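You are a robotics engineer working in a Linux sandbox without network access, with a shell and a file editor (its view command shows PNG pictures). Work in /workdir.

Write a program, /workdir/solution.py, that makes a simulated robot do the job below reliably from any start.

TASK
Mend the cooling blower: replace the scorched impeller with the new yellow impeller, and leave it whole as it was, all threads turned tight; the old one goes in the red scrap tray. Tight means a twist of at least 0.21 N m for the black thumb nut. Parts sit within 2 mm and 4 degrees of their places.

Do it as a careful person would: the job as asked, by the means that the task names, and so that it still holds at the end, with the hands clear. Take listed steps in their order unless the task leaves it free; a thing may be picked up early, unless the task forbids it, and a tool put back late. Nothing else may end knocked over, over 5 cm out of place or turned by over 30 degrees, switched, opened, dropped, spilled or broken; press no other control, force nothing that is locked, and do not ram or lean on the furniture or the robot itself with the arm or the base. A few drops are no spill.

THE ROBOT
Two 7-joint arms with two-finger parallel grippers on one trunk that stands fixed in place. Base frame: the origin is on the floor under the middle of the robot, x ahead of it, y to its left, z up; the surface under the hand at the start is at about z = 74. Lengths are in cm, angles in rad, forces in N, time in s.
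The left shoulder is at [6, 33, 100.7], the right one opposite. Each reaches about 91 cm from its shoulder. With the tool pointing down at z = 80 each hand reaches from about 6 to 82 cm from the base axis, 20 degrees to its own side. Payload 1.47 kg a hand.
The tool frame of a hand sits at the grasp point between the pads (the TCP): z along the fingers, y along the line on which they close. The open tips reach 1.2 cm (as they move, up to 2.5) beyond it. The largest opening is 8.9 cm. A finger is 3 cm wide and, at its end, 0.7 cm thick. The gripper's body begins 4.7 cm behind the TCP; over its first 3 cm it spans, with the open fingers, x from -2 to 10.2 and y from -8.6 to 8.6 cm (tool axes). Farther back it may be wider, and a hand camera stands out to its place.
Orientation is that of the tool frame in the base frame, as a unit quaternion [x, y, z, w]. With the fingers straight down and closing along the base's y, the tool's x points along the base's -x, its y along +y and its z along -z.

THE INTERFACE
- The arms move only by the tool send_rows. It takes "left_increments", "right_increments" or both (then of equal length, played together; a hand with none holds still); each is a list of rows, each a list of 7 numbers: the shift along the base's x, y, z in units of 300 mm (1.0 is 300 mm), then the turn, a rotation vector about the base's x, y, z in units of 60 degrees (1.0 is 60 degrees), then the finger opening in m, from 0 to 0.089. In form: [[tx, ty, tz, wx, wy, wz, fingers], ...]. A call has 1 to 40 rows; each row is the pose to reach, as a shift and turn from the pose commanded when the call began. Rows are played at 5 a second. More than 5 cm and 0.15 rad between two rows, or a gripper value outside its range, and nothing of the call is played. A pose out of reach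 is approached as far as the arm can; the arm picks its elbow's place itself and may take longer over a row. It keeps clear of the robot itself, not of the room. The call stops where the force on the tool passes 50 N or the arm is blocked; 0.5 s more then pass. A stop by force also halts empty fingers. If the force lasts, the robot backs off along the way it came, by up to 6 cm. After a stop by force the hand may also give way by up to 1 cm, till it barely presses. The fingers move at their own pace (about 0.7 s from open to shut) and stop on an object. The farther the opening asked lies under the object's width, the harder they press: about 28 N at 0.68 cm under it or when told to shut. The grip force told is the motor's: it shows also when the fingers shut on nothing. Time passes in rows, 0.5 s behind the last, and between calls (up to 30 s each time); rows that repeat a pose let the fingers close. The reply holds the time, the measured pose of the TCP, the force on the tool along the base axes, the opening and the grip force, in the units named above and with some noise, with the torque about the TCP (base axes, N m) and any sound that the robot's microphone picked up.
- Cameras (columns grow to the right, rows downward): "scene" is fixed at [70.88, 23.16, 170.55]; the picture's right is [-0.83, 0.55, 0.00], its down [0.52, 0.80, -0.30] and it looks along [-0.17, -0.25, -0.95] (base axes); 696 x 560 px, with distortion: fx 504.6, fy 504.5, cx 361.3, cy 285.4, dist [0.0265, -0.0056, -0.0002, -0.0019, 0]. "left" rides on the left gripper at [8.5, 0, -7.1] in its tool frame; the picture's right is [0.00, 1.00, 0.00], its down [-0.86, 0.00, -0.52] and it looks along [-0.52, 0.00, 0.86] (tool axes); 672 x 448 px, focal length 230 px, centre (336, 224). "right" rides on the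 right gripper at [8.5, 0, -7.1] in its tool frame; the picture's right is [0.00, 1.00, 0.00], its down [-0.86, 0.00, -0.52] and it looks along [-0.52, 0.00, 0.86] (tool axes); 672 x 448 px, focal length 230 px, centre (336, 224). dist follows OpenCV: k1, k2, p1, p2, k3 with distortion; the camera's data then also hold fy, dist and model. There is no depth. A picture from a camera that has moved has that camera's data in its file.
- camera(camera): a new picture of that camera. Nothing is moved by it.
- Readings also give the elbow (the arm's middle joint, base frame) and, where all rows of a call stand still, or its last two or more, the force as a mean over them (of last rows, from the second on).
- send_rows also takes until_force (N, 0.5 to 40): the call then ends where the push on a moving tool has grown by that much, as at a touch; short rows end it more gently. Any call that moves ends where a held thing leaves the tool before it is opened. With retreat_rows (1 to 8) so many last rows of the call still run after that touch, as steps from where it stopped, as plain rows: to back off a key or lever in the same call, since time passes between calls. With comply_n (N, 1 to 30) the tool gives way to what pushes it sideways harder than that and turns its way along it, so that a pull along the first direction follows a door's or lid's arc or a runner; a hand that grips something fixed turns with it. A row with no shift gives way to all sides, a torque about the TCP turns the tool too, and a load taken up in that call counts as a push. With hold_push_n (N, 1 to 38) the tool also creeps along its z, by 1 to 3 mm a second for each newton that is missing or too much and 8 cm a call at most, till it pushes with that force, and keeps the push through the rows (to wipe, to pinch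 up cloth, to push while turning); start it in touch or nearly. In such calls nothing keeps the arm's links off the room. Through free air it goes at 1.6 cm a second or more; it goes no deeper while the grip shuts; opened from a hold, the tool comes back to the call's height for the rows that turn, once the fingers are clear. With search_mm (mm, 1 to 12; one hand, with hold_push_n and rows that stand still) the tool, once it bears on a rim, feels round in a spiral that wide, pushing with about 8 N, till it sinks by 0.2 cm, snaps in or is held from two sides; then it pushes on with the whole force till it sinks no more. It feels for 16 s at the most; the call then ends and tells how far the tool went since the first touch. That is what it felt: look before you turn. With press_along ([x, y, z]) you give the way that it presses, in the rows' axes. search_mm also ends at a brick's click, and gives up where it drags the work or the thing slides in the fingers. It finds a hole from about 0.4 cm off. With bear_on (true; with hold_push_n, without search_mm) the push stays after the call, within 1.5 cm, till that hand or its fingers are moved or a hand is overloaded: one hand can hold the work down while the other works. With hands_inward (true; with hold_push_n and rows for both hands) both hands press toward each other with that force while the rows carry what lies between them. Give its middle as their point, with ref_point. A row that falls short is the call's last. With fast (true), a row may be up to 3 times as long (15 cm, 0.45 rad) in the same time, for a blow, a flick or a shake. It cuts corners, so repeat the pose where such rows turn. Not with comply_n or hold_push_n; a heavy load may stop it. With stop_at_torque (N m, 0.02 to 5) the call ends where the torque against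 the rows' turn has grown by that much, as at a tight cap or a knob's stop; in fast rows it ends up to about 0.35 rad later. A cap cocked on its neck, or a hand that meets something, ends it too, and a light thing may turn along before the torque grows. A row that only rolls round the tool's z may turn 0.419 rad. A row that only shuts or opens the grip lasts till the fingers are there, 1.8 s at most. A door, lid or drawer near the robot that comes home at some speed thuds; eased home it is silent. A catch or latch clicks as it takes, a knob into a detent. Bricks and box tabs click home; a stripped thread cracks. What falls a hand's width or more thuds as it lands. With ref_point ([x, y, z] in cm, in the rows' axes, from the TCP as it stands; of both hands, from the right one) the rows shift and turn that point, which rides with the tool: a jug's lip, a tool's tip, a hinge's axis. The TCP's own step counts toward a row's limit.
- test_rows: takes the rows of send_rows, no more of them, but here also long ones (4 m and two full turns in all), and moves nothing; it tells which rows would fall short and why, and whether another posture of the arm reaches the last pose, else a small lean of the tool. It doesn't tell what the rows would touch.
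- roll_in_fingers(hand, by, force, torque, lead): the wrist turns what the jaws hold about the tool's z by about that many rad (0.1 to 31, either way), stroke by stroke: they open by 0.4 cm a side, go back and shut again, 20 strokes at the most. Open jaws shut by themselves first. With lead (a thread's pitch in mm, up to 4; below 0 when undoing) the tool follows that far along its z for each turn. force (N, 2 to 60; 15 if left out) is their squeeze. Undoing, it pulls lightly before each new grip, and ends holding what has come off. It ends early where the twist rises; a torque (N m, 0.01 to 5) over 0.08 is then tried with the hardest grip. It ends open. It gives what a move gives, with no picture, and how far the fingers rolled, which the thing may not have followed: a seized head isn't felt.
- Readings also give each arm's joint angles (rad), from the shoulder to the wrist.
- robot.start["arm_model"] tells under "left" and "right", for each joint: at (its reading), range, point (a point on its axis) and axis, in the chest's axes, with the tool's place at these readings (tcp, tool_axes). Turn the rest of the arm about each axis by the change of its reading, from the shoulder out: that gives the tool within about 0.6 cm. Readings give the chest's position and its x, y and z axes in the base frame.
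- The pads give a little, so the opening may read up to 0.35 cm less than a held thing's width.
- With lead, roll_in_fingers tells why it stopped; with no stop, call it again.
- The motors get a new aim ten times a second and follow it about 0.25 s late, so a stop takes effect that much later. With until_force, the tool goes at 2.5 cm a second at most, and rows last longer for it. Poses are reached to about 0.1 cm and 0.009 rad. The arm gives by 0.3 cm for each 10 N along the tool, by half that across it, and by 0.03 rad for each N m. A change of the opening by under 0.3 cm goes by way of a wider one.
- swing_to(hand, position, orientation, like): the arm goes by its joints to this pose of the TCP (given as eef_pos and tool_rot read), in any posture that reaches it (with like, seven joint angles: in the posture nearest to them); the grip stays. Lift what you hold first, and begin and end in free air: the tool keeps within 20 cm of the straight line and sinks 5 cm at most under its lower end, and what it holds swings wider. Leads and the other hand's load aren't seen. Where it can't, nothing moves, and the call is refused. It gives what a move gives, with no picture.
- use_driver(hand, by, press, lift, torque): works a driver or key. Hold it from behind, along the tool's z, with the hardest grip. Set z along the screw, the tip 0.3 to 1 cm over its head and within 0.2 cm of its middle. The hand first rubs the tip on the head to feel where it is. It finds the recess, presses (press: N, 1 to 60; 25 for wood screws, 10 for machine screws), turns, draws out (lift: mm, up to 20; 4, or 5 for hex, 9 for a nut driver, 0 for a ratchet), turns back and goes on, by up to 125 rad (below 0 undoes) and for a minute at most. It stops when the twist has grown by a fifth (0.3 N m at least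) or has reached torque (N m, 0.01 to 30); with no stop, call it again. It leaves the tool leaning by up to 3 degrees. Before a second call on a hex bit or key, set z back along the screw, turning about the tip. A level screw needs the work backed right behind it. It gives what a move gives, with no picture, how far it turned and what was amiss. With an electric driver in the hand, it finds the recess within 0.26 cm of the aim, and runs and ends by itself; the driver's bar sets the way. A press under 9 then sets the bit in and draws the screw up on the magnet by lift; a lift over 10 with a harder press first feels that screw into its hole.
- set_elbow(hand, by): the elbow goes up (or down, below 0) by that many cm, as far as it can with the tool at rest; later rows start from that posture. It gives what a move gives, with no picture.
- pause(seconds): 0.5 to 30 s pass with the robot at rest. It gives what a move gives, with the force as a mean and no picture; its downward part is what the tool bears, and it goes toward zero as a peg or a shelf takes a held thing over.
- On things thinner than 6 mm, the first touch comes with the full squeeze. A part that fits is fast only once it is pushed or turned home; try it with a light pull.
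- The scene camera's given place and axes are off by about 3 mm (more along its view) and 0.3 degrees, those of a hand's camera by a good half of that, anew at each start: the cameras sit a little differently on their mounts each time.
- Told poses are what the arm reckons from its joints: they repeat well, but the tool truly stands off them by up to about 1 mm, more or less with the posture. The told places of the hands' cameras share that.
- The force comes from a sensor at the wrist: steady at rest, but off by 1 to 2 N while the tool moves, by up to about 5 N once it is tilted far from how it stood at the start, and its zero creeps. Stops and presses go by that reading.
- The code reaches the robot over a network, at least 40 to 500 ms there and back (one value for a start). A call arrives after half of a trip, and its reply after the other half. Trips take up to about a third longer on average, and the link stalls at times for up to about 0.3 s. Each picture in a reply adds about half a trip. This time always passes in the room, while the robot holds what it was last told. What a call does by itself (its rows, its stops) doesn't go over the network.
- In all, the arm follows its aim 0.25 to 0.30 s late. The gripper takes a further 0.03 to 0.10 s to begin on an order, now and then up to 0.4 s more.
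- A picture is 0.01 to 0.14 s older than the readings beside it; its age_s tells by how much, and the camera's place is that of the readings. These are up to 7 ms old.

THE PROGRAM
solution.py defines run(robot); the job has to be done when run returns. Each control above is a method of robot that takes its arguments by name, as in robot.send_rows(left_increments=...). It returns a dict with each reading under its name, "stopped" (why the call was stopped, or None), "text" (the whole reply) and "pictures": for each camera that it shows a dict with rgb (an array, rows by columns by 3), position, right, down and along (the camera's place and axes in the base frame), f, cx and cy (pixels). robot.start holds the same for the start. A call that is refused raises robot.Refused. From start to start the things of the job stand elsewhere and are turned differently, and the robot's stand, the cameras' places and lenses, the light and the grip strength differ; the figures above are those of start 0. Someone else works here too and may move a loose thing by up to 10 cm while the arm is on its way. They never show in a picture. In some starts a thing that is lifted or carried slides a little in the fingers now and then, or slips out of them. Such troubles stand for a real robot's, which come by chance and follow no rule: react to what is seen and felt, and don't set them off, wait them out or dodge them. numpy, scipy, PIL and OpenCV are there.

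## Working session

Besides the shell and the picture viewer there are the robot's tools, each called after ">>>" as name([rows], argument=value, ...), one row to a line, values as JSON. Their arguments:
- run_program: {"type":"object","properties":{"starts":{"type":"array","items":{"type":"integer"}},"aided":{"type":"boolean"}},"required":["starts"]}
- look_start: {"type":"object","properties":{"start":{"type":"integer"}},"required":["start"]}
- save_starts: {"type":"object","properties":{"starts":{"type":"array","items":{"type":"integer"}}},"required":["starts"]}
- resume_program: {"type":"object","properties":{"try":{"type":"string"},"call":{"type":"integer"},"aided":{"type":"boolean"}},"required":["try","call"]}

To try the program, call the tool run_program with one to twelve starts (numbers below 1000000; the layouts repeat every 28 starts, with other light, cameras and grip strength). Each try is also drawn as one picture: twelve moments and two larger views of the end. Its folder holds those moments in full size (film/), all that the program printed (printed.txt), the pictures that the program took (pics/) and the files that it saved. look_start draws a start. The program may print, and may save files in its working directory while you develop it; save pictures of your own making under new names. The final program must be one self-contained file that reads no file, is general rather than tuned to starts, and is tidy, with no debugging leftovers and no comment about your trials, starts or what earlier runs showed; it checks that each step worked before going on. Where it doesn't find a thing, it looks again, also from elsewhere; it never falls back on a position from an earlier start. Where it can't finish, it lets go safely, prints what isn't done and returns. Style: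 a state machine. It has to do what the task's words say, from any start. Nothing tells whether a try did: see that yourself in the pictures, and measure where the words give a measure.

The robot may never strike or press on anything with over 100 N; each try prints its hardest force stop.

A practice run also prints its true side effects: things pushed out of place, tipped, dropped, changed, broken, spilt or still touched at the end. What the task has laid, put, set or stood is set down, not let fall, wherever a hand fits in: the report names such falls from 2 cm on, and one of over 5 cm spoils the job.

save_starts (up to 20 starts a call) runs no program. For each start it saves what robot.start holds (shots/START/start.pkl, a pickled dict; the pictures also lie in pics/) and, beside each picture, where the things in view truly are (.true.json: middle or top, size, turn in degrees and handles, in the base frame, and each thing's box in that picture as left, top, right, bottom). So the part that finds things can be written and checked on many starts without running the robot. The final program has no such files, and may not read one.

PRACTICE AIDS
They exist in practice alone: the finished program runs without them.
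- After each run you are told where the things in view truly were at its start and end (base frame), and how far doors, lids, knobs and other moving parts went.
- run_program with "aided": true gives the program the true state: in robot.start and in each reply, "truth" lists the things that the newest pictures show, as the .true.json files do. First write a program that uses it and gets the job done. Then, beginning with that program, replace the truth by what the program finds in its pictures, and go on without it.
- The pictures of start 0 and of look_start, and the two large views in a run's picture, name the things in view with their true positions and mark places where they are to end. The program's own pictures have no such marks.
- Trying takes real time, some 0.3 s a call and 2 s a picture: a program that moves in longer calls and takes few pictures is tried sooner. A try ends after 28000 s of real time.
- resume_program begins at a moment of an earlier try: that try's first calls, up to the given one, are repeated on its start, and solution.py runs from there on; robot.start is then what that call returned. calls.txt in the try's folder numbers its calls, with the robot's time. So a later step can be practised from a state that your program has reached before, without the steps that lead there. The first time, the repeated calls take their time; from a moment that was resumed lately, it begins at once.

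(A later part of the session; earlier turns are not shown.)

View /tmp/a.png

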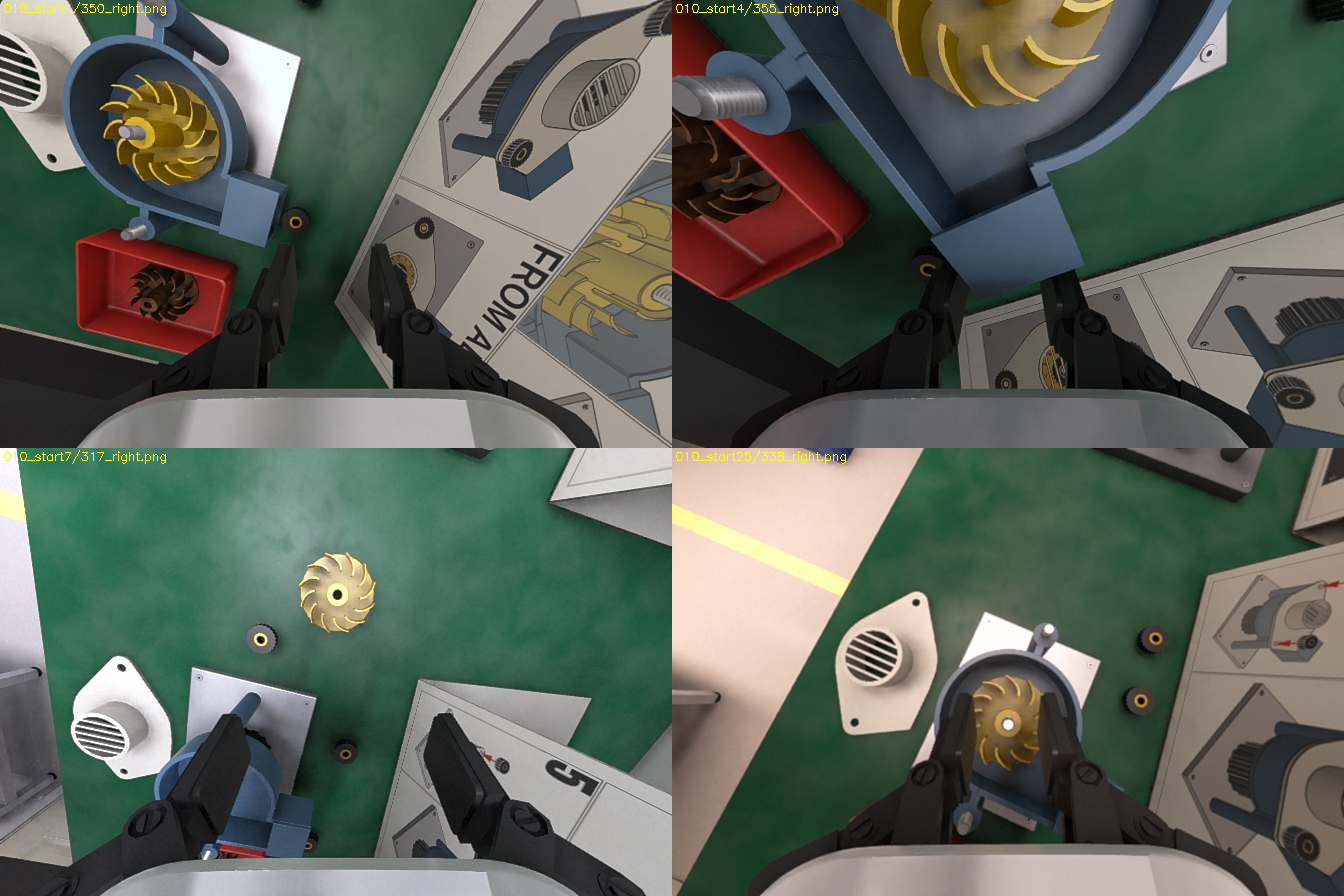

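```bash
cd /workdir; wc -l dev/p*.py; cat dev/p1_head.py dev/p2_vision.py
```

```text
   66 dev/p1_head.py
  302 dev/p2_vision.py
  178 dev/p3_arm.py
  109 dev/p4_bench.py
  662 dev/p5_job.py
    9 dev/pic.py
 1326 total
"""Replace the scorched impeller of a cooling blower with the new yellow one.

Lengths are in cm and headings in degrees, in the robot's base frame.
"""
from dataclasses import dataclass, replace
from enum import Enum, auto
from functools import cache
from typing import Callable

import cv2
import numpy as np
from scipy import ndimage
from scipy.optimize import least_squares
from scipy.spatial.transform import Rotation

UP = np.array([0.0, 0.0, 1.0])
BENCH_ABOUT = 74.0

# The blower: heights over the bench, places in its own axes (x along its studs).
STUD_OFFSET = 6.8
IMPELLER_SEAT = 5.0
COVER_SEAT = 7.4
COVER_NUT_SEAT = 7.8
SHAFT_NUT_SEAT = 8.2
OPEN_TOP, CLOSED_TOP = 9.7, 10.4
PLATE_HALF = (8.8, 6.5)
DUCT_MIDDLE, DUCT_HALF = (-3.0, -6.9), (2.2, 1.8)
COVER_THICKNESS = 0.4
NUT_HEIGHT = 1.5
TRAY_SIZE, TRAY_RIM, TRAY_FLOOR = (11.0, 14.0), 3.6, 0.4

# The threads: heights over a nut's seat.
PITCH = 0.125
THREAD_TOP = 0.85
STUD_TOP = 1.2


def unit(heading):
    """The level unit vector(s) of a heading."""
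    angle = np.radians(heading)
    return np.stack([np.cos(angle), np.sin(angle), np.zeros_like(angle)], -1)


def heading_of(vector):
    return float(np.degrees(np.arctan2(vector[1], vector[0])))


def wrap(angle):
    return (angle + 180.0) % 360.0 - 180.0


def turned(points, heading):
    """Points (x, y) or (x, y, z) turned about the vertical, as (x, y, z)."""
    points = np.asarray(points, float)
    level = points[..., :1] * unit(heading) + points[..., 1:2] * unit(heading + 90.0)
    return level + points[..., 2:] * UP if points.shape[-1] == 3 else level


def at_height(point, z):
    return np.array([point[0], point[1], z], float)


def apart(a, b):
    """The level distance between points."""
    return np.linalg.norm(np.asarray(a)[..., :2] - np.asarray(b)[..., :2], axis=-1)


# ------------------------------------------------------------------ pictures

class Grid:
    """A square of cells on a level plane; rows run along y, columns along x."""

    def __init__(self, middle, half, step):
        self.middle, self.step, self.n = np.array(middle, float), step, int(round(half / step))
        x, y = np.meshgrid(*[np.arange(-self.n, self.n + 1) * step] * 2)
        self.points = self.middle + np.stack([x, y, np.zeros_like(x)], -1)

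    def cells(self, points):
        """Column and row of each point."""
        cells = np.round((np.asarray(points)[..., :2] - self.middle[:2]) / self.step) + self.n
        return np.clip(cells, 0, 2 * self.n).astype(np.int32)

    def read(self, values, points):
        cells = self.cells(points)
        return values[cells[..., 1], cells[..., 0]]

    def inside(self, outline):
        mask = np.zeros(self.points.shape[:2], np.uint8)
        return cv2.fillConvexPoly(mask, cv2.convexHull(self.cells(outline)), 1).astype(bool)


class View:
    """A picture and its camera; mount is a correction (shift, turn) in the camera's axes."""

    def __init__(self, picture, mount=(0.0,) * 6):
        axes = np.array([picture["right"], picture["down"], picture["along"]], float)
        self.picture = picture
        self.position = np.asarray(picture["position"], float) + np.asarray(mount[:3]) @ axes
        self.axes = Rotation.from_rotvec(mount[3:]).as_matrix() @ axes

    def project(self, points):
        local = (np.asarray(points) - self.position) @ self.axes.T
        depth = np.maximum(local[..., 2], 0.1)
        x, y = local[..., 0] / depth, local[..., 1] / depth
        lens = self.picture
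        if lens.get("dist") is not None:
            k1, k2, p1, p2, k3 = lens["dist"]
            x, y = np.clip(x, -1.2, 1.2), np.clip(y, -1.2, 1.2)
            r2 = x * x + y * y
            gain = 1 + k1 * r2 + k2 * r2 ** 2 + k3 * r2 ** 3
            x, y = (x * gain + 2 * p1 * x * y + p2 * (r2 + 2 * x * x),
                    y * gain + 2 * p2 * x * y + p1 * (r2 + 2 * y * y))
        return np.stack([lens["f"] * x + lens["cx"], lens.get("fy", lens["f"]) * y + lens["cy"]], -1)

    def colours(self, points):
        """The colours seen at an array (rows by columns) of points; black outside the picture."""
        pixels = self.project(points).astype(np.float32)
        image = np.asarray(self.picture["rgb"], np.float32)
        return np.maximum(cv2.remap(image, pixels[..., 0], pixels[..., 1], cv2.INTER_CUBIC), 0)

    def slide(self, point, z):
        """The point at height z on the line of sight through a point."""
        ray = point - self.position
        return self.position + ray * (z - self.position[2]) / ray[2]

    def pixel_size(self, point):
        return float(np.linalg.norm(point - self.position)) / self.picture["f"]


def is_green(rgb):
    r, g, b = np.moveaxis(rgb, -1, 0)
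    return (2 * g - r - b > 0.045 * (r + g + b + 30)) & (g > r) & (g > 0.98 * b)


def is_yellow(rgb):
    r, g, b = np.moveaxis(rgb, -1, 0)
    return (g - b > 0.25 * (g + 25)) & (r > 0.95 * g) & (g > 0.62 * r)


def is_red(rgb):
    r, g, b = np.moveaxis(rgb, -1, 0)
    return (r - np.maximum(g, b) > 0.22 * (r + 25)) & (g - b < 0.4 * (r - g))


def is_blue(rgb):
    r, g, b = np.moveaxis(rgb, -1, 0)
    return (b - r > 0.09 * (b + r)) & (b > 1.08 * g)


def is_scorched(rgb):
    r, g, b = np.moveaxis(rgb, -1, 0)
    return (r > g) & (g > 0.5 * r) & (r < 130) & ~is_yellow(rgb)


def brightness(rgb):
    return rgb.mean(-1)


def whiteness(rgb):
    return rgb.min(-1)


def brassiness(rgb):
    return np.maximum(rgb @ np.array([0.6, 0.4, -0.5], np.float32), 0)


@dataclass(frozen=True)
class Mark:
    """A round edge on top of a part, with radii where it is light and where it is dark."""
    radius: float
    light: float
    dark: float
    shade: Callable
    contrast: float
    hidden: int = 1     # of twelve directions, so many may lack the contrast


BRASS_RING = Mark(0.63, 0.5, 0.98, brassiness, 0.22)
NEW_BORE = Mark(0.39, 0.62, 0.2, brassiness, 0.08, hidden=3)
OLD_BORE = Mark(0.39, 0.62, 0.2, brightness, 0.05, hidden=3)
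INLET = Mark(2.35, 2.55, 2.17, whiteness, 0.08, hidden=5)


def spot_marks(view, mark, near, within):
    """Likely middles of a mark on the plane through near, as (contrast, point), best first."""
    step = 0.04 if within < 4 else 0.1
    grid = Grid(near, within + max(mark.light, mark.dark), step)
    shade = np.log(cv2.GaussianBlur(mark.shade(view.colours(grid.points)), (0, 0), 0.05 / step) + 12)

    def around(offset):
        return np.roll(shade, tuple(-np.round(offset[1::-1] / step).astype(int)), (0, 1))

    steps = np.sort([around(mark.light * way) - around(mark.dark * way)
                     for way in unit(np.arange(15.0, 360.0, 30.0))], 0)
    score = steps[:7].mean(0)
    peaks = (score == ndimage.maximum_filter(score, int(1.5 / step))) & (steps[mark.hidden] > mark.contrast)
    peaks &= apart(grid.points, near) <= within
    return sorted(zip(score[peaks].tolist(), grid.points[peaks]), key=lambda peak: -peak[0])[:40]


def find_edges(view, shade, points, ways, span):
    """How far from each point along its way the picture darkens most, and how sharply."""
    offsets = np.linspace(-span, span, 61)
    step = offsets[1] - offsets[0]
    profile = shade(view.colours(points[:, None] + offsets[:, None] * ways[:, None]))
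    blur = 0.6 * view.pixel_size(points[0]) / step
    fall = -ndimage.gaussian_filter1d(profile, blur, axis=1, order=1, mode="nearest")
    sharpest = fall.max(1)
    close = np.abs(np.arange(len(offsets)) - fall.argmax(1)[:, None]) <= 2.5 * blur
    weight = np.maximum(fall - 0.6 * sharpest[:, None], 0) * close + 1e-9
    return weight @ offsets / weight.sum(1), np.maximum(sharpest, 0)


def robust_fit(terms, values, strength, tolerance):
    """A linear fit that ignores strays; also gives the share of values that agree with it."""
    trust = np.minimum(strength / (np.percentile(strength, 70) + 1e-9), 1.0)
    weight = trust
    for scale in np.geomspace(5 * tolerance, tolerance, 8):
        answer = np.linalg.lstsq(terms * weight[:, None], values * weight, rcond=None)[0]
        miss = values - terms @ answer
        weight = trust / (1 + (miss / scale) ** 2)
    return answer, float(np.mean((np.abs(miss) < 1.5 * tolerance) & (trust > 0.15)))


def fit_mark(view, mark, point):
    """The exact middle of a mark that lies about at a point, or None."""
    ways = unit(np.arange(0.0, 360.0, 5.0))
    sign = np.sign(mark.dark - mark.light)
    pixel = view.pixel_size(point)
    for _ in range(3):
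        found, strength = find_edges(view, mark.shade, point + mark.radius * ways, sign * ways, 0.13 + pixel)
        (dx, dy, wider), share = robust_fit(ways + UP, sign * found, strength, 0.4 * pixel)
        point = point + [dx, dy, 0.0]
    return point if share > 0.5 and abs(wider) < 0.05 + 0.5 * pixel else None


def find_mark(view, mark, near, within):
    for _, point in spot_marks(view, mark, near, within)[:3]:
        point = fit_mark(view, mark, point)
        if point is not None:
            return point
    return None


def cross_sights(sightings):
    """The point nearest to the lines of sight of (view, point) pairs, and its widest miss."""
    across, origins = [], []
    for view, point in sightings:
        ray = (point - view.position) / np.linalg.norm(point - view.position)
        across.append(np.eye(3) - np.outer(ray, ray))
        origins.append(across[-1] @ view.position)
    point = np.linalg.lstsq(np.vstack(across), np.hstack(origins), rcond=None)[0]
    return point, max(np.linalg.norm(a @ point - o) for a, o in zip(across, origins))


def cover_outline():
    """Evenly spaced points round the cover, anticlockwise, in the blower's axes."""
    circle = unit(np.arange(0.0, 360.0, 5.0))[:, :2]
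    corners = np.vstack([5.2 * circle, 1.2 * circle + [STUD_OFFSET, 0], 1.2 * circle - [STUD_OFFSET, 0],
                         [[-5.1, -5.2]]])
    hull = cv2.convexHull(corners.astype(np.float32))[:, 0]
    hull = np.vstack([hull, hull[:1]])
    run = np.r_[0, np.cumsum(np.linalg.norm(np.diff(hull, axis=0), axis=1))]
    marks = np.linspace(0, run[-1], 140, endpoint=False)
    return np.stack([np.interp(marks, run, hull[:, 0]), np.interp(marks, run, hull[:, 1])], -1)


COVER_OUTLINE = cover_outline()


def blobs(grid, mask, least, most):
    """The points of each patch of a mask whose area lies between two bounds, largest first."""
    mask = ndimage.binary_fill_holes(ndimage.binary_closing(mask, iterations=2))
    labels, _ = ndimage.label(ndimage.binary_opening(mask, iterations=2))
    areas = np.bincount(labels.ravel()) * grid.step ** 2
    return [grid.points[labels == k] for k in np.argsort(-areas) if k and least < areas[k] < most]


def find_blower(view, near, within):
    """The middle between the two cover nuts of the closed blower and its heading, or None."""
    rings = spot_marks(view, BRASS_RING, near, within)
    on_cover = [[-4.2, 0], [4.2, 0], [0, 4.3], [0, -4.3], [-3.5, -3.8], [3, 2.6], [-3, 2.6], [3, -2.6]]
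    on_duct = np.array(DUCT_MIDDLE) + [[0, 0], [1, 1], [1, -1], [-1, 1], [-1, -1]]
    best, found = 0.0, None
    for contrast_a, a in rings:
        for contrast_b, b in rings:
            if abs(apart(a, b) - 2 * STUD_OFFSET) > 0.9 or contrast_a + contrast_b <= best:
                continue
            middle, heading = (a + b) / 2, heading_of(b - a)
            plate = middle - NUT_HEIGHT * UP
            cover = np.median(view.colours(plate + turned([on_cover], heading))[0], 0) + 1
            duct = view.colours(plate + turned([on_duct], heading))
            nuts = view.colours(np.array([a, b])[:, None] + unit(np.arange(0.0, 360.0, 45.0)))
            if is_blue(duct / cover).mean() > 0.5 and whiteness(cover) > 1.5 * np.median(brightness(nuts)):
                best, found = contrast_a + contrast_b, (middle, heading)
    return found


def find_tray(view, near, within):
    """The corners of the tray's rim, or None."""
    grid = Grid(near, within + 10, 0.2)
    for points in blobs(grid, is_red(view.colours(grid.points)), 70, 280):
        box = cv2.minAreaRect(points[:, :2].astype(np.float32))
        spare = np.sort(box[1]) - TRAY_SIZE
        if spare.min() > -1.0 and spare.max() < 3.0:
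            return np.c_[cv2.boxPoints(box), np.full(4, near[2])]
    return None


def tray_has_moved(view, tray):
    """Whether there is mat inside the rim that the tray had, or red outside it."""
    grid = Grid(tray.mean(0), 13.0, 0.2)
    rgb, inside = view.colours(grid.points), grid.inside(tray)
    changed = is_green(rgb) & ndimage.binary_erosion(inside, iterations=3)
    changed |= is_red(rgb) & ~ndimage.binary_dilation(inside, iterations=6)
    return bool(blobs(grid, changed, 6, np.inf))


def tray_is_filled(view, tray):
    """Whether something of an impeller's size lies in the tray."""
    grid = Grid(tray.mean(0), 10.0, 0.2)
    inside = ndimage.binary_erosion(grid.inside(tray), iterations=3)
    return bool(blobs(grid, inside & is_scorched(view.colours(grid.points)), 12, 70))


def find_yellow(view, near, within):
    """The middles of round yellow patches of an impeller's size."""
    grid = Grid(near, within + 5, 0.2)
    found = []
    for points in blobs(grid, is_yellow(view.colours(grid.points)), 12, 65):
        middle, radius = cv2.minEnclosingCircle(points[:, :2].astype(np.float32))
        if 2.8 < radius < 5.2:
            found.append(at_height(middle, near[2]))
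    return found


def find_cover(view, near, within):
    """The middle and heading of a cover whose plate lies at near's height, or None."""
    grid, stencil = Grid(near, within + 10, 0.25), Grid((0, 0, 0), 9.5, 0.25)
    rgb = view.colours(grid.points)
    mat = is_green(rgb)
    if not mat.any():
        return None
    pale = (whiteness(rgb) > 1.2 * np.median(brightness(rgb)[mat])) & ~mat & ~is_red(rgb) & ~is_yellow(rgb)
    best, found = 0.6, None
    for heading in np.arange(-180.0, 180.0, 4.0):
        shape = stencil.inside(turned(COVER_OUTLINE, heading))
        plate = shape & (apart(stencil.points, (0, 0)) > 3.6)
        border = ndimage.binary_dilation(shape, iterations=4) & ~shape
        pattern = (plate / plate.sum() - border / border.sum()).astype(np.float32)
        score = cv2.filter2D(pale.astype(np.float32), -1, pattern, borderType=cv2.BORDER_CONSTANT)
        if score.max() > best:
            best, found = score.max(), (grid.points[np.unravel_index(score.argmax(), score.shape)], heading)
    return found and fit_cover(view, *found)


def fit_cover(view, middle, heading):
    """The cover's middle and heading, refined on the edge of its plate, or None."""
    for span in (0.7, 0.4, 0.3):
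        rim = turned(COVER_OUTLINE, heading)
        ways = np.cross(np.roll(rim, -1, 0) - np.roll(rim, 1, 0), UP)
        ways /= np.linalg.norm(ways, axis=1, keepdims=True)
        found, strength = find_edges(view, whiteness, middle + rim, ways, span)
        terms = np.c_[ways[:, :2], np.cross(rim, ways)[:, 2], np.sum(rim * ways, 1)]
        (dx, dy, turn, _), share = robust_fit(terms, found, strength, 0.6 * view.pixel_size(middle))
        middle, heading = middle + [dx, dy, 0.0], heading + np.degrees(turn)
    return (middle, heading) if share > 0.5 else None
```

```bash
cd /workdir; cat dev/p3_arm.py dev/p4_bench.py
```

```text
# ------------------------------------------------------------------ arms

class Trouble(Exception):
    """A step did not work."""


class Slipped(Trouble):
    """What the hand held has left it."""


class Blocked(Trouble):
    """The arm has met something."""


@dataclass(frozen=True)
class Pose:
    """The TCP, the heading of the hand's camera side and the lean of the fingers that way."""
    place: np.ndarray
    heading: float
    lean: float = 0.0

    @property
    def axes(self):
        ahead, lean = unit(self.heading), np.radians(self.lean)
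        return np.stack([np.cos(lean) * ahead + np.sin(lean) * UP, unit(self.heading - 90.0),
                         np.sin(lean) * ahead - np.cos(lean) * UP], 1)

    def raised(self, by):
        return replace(self, place=self.place + by * UP)

    def at_least(self, z):
        return self.raised(max(z - self.place[2], 0.0))


def tip_length(opening):
    """How far the finger tips reach beyond the TCP."""
    return float(np.interp(opening, [0.0, 1.5, 2.8, 4.0, 6.0, 7.5, 8.9], [2.44, 2.52, 2.5, 2.42, 2.11, 1.73, 1.22]))


@cache
def hand_points(opening):
    """Points on the outside of the fingers and the hand, in tool axes."""
    half, tip = opening / 2, tip_length(opening)
    points = [(x, side * (half + out), z) for x in (-1.5, 0, 1.5) for side in (-1, 1)
              for out, z in ((0, tip), (0.7, tip), (1.2, tip - 2), (2.2, tip - 4.5), (4.2, -4.7))]
    points += [(x, y, -4.7) for x in np.arange(-2, 11, 1.5) for y in np.linspace(-1, 1, 7) * (5.3 if x < 3 else 3)]
    points += [(x, y, -7.7) for x in (-6.5, -4) for y in (-2.2, 0, 2.2)]
    points += [(*(6.0 * way[:2]), z) for way in unit(np.arange(0.0, 360.0, 30.0)) for z in (-12, -16, -20, -25)]
    return np.array(points)


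class Arm:
    OPEN = 8.9
    CAMERA = np.array([8.5, 0.0, -7.1])
    MAX_ROLL = 130.0

    def __init__(self, robot, side, rest, rest_heading):
        self.robot, self.side, self.reply = robot, side, robot.start
        model = robot.start["arm_model"][side]
        joints = np.array(model["point"])
        self.shoulder = robot.start["chest position"] + joints[0] @ np.array(robot.start["chest axes"])
        self.upper_arm, self.forearm = np.linalg.norm(joints[3] - joints[0]), np.linalg.norm(joints[4] - joints[3])
        self.crook = np.arccos((joints[4] - joints[3]) @ model["axis"][4] / self.forearm)
        wrist_to_tcp = model["tcp"] - joints[4]
        self.wrist_back = wrist_to_tcp @ model["tool_axes"][2]
        self.wrist_aside = np.sqrt(wrist_to_tcp @ wrist_to_tcp - self.wrist_back ** 2)
        self.rest = Pose(self.shoulder + rest, rest_heading)
        self.mount = np.zeros(6)
        self.opening = self.OPEN
        self.held_width = None

    def reading(self, name):
        return np.array(self.reply[f"{self.side}_{name}"], float)

    @property
    def place(self):
        return self.reading("eef_pos")

    @property
    def axes(self):
        return Rotation.from_quat(self.reading("tool_rot")).as_matrix()

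    @property
    def pose(self):
        axes = self.axes
        heading = self.unwrap(heading_of(axes[:, 1]) + 90.0, self.place)
        return Pose(self.place, heading, float(np.degrees(np.arctan2(axes[2, 0], -axes[2, 2]))))

    def bearing(self, place):
        """The heading from the shoulder to a place: there the wrist is mid-range."""
        return heading_of(place - self.shoulder)

    def unwrap(self, heading, place):
        return self.bearing(place) + wrap(heading - self.bearing(place))

    def reaches(self, pose):
        """Whether the arm takes a pose with its elbow up, where it is clear of the room."""
        along = pose.axes[:, 2]
        wrist = pose.place - self.wrist_back * along - self.shoulder
        aside = wrist - (wrist @ along) * along
        wrist -= self.wrist_aside * aside / np.linalg.norm(aside)
        stretch, swerve = np.linalg.norm(wrist), pose.heading - self.bearing(pose.place)
        if not 20.0 < stretch < self.upper_arm + self.forearm - 1.0 or abs(swerve) > self.MAX_ROLL:
            return False
        slope = np.arccos((self.forearm ** 2 + stretch ** 2 - self.upper_arm ** 2) / (2 * self.forearm * stretch))
        forward, sideways, _ = pose.lean * unit(swerve)
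        bend = 90.0 - forward - np.degrees(slope + self.crook - np.arcsin(wrist[2] / stretch))
        return abs(sideways) < max(0.8 * bend, 4.0)

    def look(self):
        return View(self.robot.camera(camera=self.side)["pictures"][self.side], self.mount)

    def row(self, shift=(0, 0, 0), turn=(0, 0, 0)):
        return [*(np.asarray(shift) / 30.0).tolist(), *(np.degrees(turn) / 60.0).tolist(),
                min(self.opening / 100.0, 0.089)]

    def play(self, rows, **options):
        """Play rows; True if a stop that was asked for ended them."""
        options = {name: value for name, value in options.items() if value is not None}
        self.reply = self.robot.send_rows(**{f"{self.side}_increments": rows}, **options)
        stopped = self.reply["stopped"]
        if self.held_width and self.reading("grip_width") < self.held_width / 2:
            self.held_width = None
            raise Slipped("it slipped out of the fingers")
        if stopped and "blocked" in stopped:
            raise Blocked(stopped)
        if stopped and "asked" not in stopped and "search_mm" not in options:
            raise Trouble(stopped)
        return bool(stopped)

    def grip(self, opening):
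        self.opening = opening
        self.play([self.row()])
        return float(self.reading("grip_width"))

    def release(self, opening):
        self.held_width = None
        self.grip(opening)

    def move(self, goal, pace=3.0):
        """Go straight to a pose through free air."""
        self.raise_elbow()
        start = self.pose
        swing = np.hypot(goal.heading - start.heading, goal.lean - start.lean)
        count = int(max(np.linalg.norm(goal.place - start.place) / pace, swing / 7.0)) + 1
        path = [Pose(start.place + share * (goal.place - start.place),
                     start.heading + share * (goal.heading - start.heading),
                     start.lean + share * (goal.lean - start.lean)) for share in np.arange(1, count + 1) / count]
        for first in range(0, count, 24):
            place, axes = self.place, self.axes
            self.play([self.row(pose.place - place, Rotation.from_matrix(pose.axes @ axes.T).as_rotvec())
                       for pose in path[first:first + 24]])
        if np.linalg.norm(self.place - goal.place) > 0.8:
            raise Trouble(f"the {self.side} hand fell short of its aim")

    def shift(self, by, pace=1.0, guard=None):
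        """Shift the hand without turning it; True if it met a force of guard newtons first."""
        count = min(int(np.linalg.norm(by) / pace) + 1, 40)
        return self.play([self.row(np.asarray(by) * (k + 1) / count) for k in range(count)], until_force=guard)

    def align(self, target, offset, tolerance=0.03):
        """Nudge a point that rides with the tool onto a target."""
        for _ in range(5):
            miss = target - self.place - self.axes @ offset
            if np.linalg.norm(miss[:2]) < tolerance and abs(miss[2]) < 0.15:
                break
            self.shift(0.8 * miss)

    def turn_rows(self, angle, rise, per_row):
        count = int(abs(angle) / per_row) + 1
        return [self.row(share * rise * UP, share * np.radians(angle) * UP) for share in np.arange(1, count + 1) / count]

    def raise_elbow(self, tolerance=6.0):
        """Bring the elbow back up if it has swung so far to one side."""
        if abs((self.reading("elbow") - self.shoulder) @ unit(self.bearing(self.place) + 90.0)) > tolerance:
            self.reply = self.robot.set_elbow(hand=self.side, by=15)


# ------------------------------------------------------------------ parts and bench

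@dataclass(frozen=True)
class Kind:
    """A part's shape and how it is held; heights are over its foot."""
    mark: Mark
    radius: float
    height: float
    width: float        # between the pads
    opening: float      # of the fingers as they come and go
    tips: float         # height of the finger tips
    entry: float        # height over its seat at which it meets its stud
    engaged: float      # and below which it is on that stud
    sag: float          # room under it while it is carried, in case it slides in the fingers


NUT = Kind(BRASS_RING, 1.4, NUT_HEIGHT, 2.8, 4.0, 0.25, STUD_TOP, THREAD_TOP + 0.13, 1.2)
COVER = Kind(INLET, 8.0, 3.0, 5.6, 7.2, 0.8, STUD_TOP + COVER_THICKNESS, 0.15, 3.6)
NEW_IMPELLER = Kind(NEW_BORE, 3.4, 3.2, 1.8, 3.4, 2.17, STUD_TOP + 3.2, 0.15, 1.6)
OLD_IMPELLER = replace(NEW_IMPELLER, mark=OLD_BORE)


@dataclass
class Part:
    name: str
    kind: Kind
    seat: np.ndarray = None     # middle of its foot when it is fitted
    foot: np.ndarray = None     # middle of its foot while it lies loose
    heading: float = 0.0
    fitted: bool = True

    def outline(self, foot, heading):
        if self.kind is COVER:
            return foot + turned(COVER_OUTLINE[::4], heading)
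        return foot + self.kind.radius * unit(np.arange(0.0, 360.0, 30.0))


@dataclass(frozen=True)
class Hold:
    """How an arm has a part: its foot in tool axes and its heading less the hand's."""
    arm: Arm
    kind: Kind
    lean: float
    offset: np.ndarray
    twist: float = -90.0
    seen: np.ndarray = None     # its mark, in the axes of the hand's camera

    @classmethod
    def of(cls, arm, kind, lean):
        """A leaning hand takes the part nearer to the low corner of its pads."""
        axes = Pose(UP, 0.0, lean).axes
        inward = np.clip(0.2 / np.tan(np.radians(max(lean, 1.0))), 0.3, 1.5)
        return cls(arm, kind, lean, [-1.5, 0.0, tip_length(kind.width)] + np.array([inward, 0.0, -kind.tips]) @ axes)

    def pose(self, foot, heading):
        pose = Pose(foot, self.arm.unwrap(heading, foot), self.lean)
        return replace(pose, place=foot - pose.axes @ self.offset)

    @property
    def foot(self):
        return self.arm.place + self.arm.axes @ self.offset


def rectangle(middle, half):
    return np.array(middle) + np.array(half) * [[1, 1], [-1, 1], [-1, -1], [1, -1]]


class Bench:
    """Where the green mat is bare and how high things stand on it."""

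    def __init__(self, views, blower, heading):
        self.grid = grid = Grid(blower, 48.0, 0.4)
        fine = Grid(blower, 48.0, 0.2)
        seen = [is_green(cv2.blur(view.colours(fine.points), (3, 3))[::2, ::2]) for view in views]
        bare = np.any([ndimage.binary_opening(mask, iterations=2) for mask in seen], 0)
        self.bare = ndimage.binary_closing(bare)
        self.top = grid.inside(grid.points[self.bare])
        self.from_edge = grid.step * ndimage.distance_transform_edt(self.top)
        self.fixed = np.zeros(bare.shape)
        for outline, height in ((rectangle((0, 0), PLATE_HALF), 0.5), (rectangle(DUCT_MIDDLE, DUCT_HALF), COVER_NUT_SEAT),
                                (COVER_OUTLINE, CLOSED_TOP)):
            self.fixed[grid.inside(blower + turned(outline, heading))] = height
        self.heights = self.room = None

    def furnish(self, tray, others, leaving=None):
        """Enter the tray and other (outline, height) pairs; what is leaving is no obstacle."""
        grid = self.grid
        heights = self.fixed.copy()
        if tray is not None:
            inside = grid.inside(tray)
            heights[inside] = TRAY_RIM
            heights[ndimage.binary_erosion(inside, iterations=2)] = TRAY_FLOOR
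        for outline, height in others:
            heights = np.maximum(heights, height * grid.inside(outline))
        bare = self.bare
        if leaving is not None:
            bare = bare | ndimage.binary_dilation(grid.inside(leaving), iterations=2)
        unknown = self.top & ~bare & (heights == 0)
        heights = np.maximum(heights, np.clip(2.2 * grid.step * (ndimage.distance_transform_edt(unknown) - 1), 0, 27))
        self.heights = ndimage.maximum_filter(heights, 3)
        self.room = grid.step * ndimage.distance_transform_edt(bare & (heights == 0))

    def clearance(self, pose, opening):
        """How far the hand stays above whatever stands under it."""
        points = pose.place + hand_points(opening) @ pose.axes.T
        under = self.grid.read(self.heights, points)
        return float(np.min(np.where(under > 0, points[:, 2] - self.grid.middle[2] - under, 9.0)))
```

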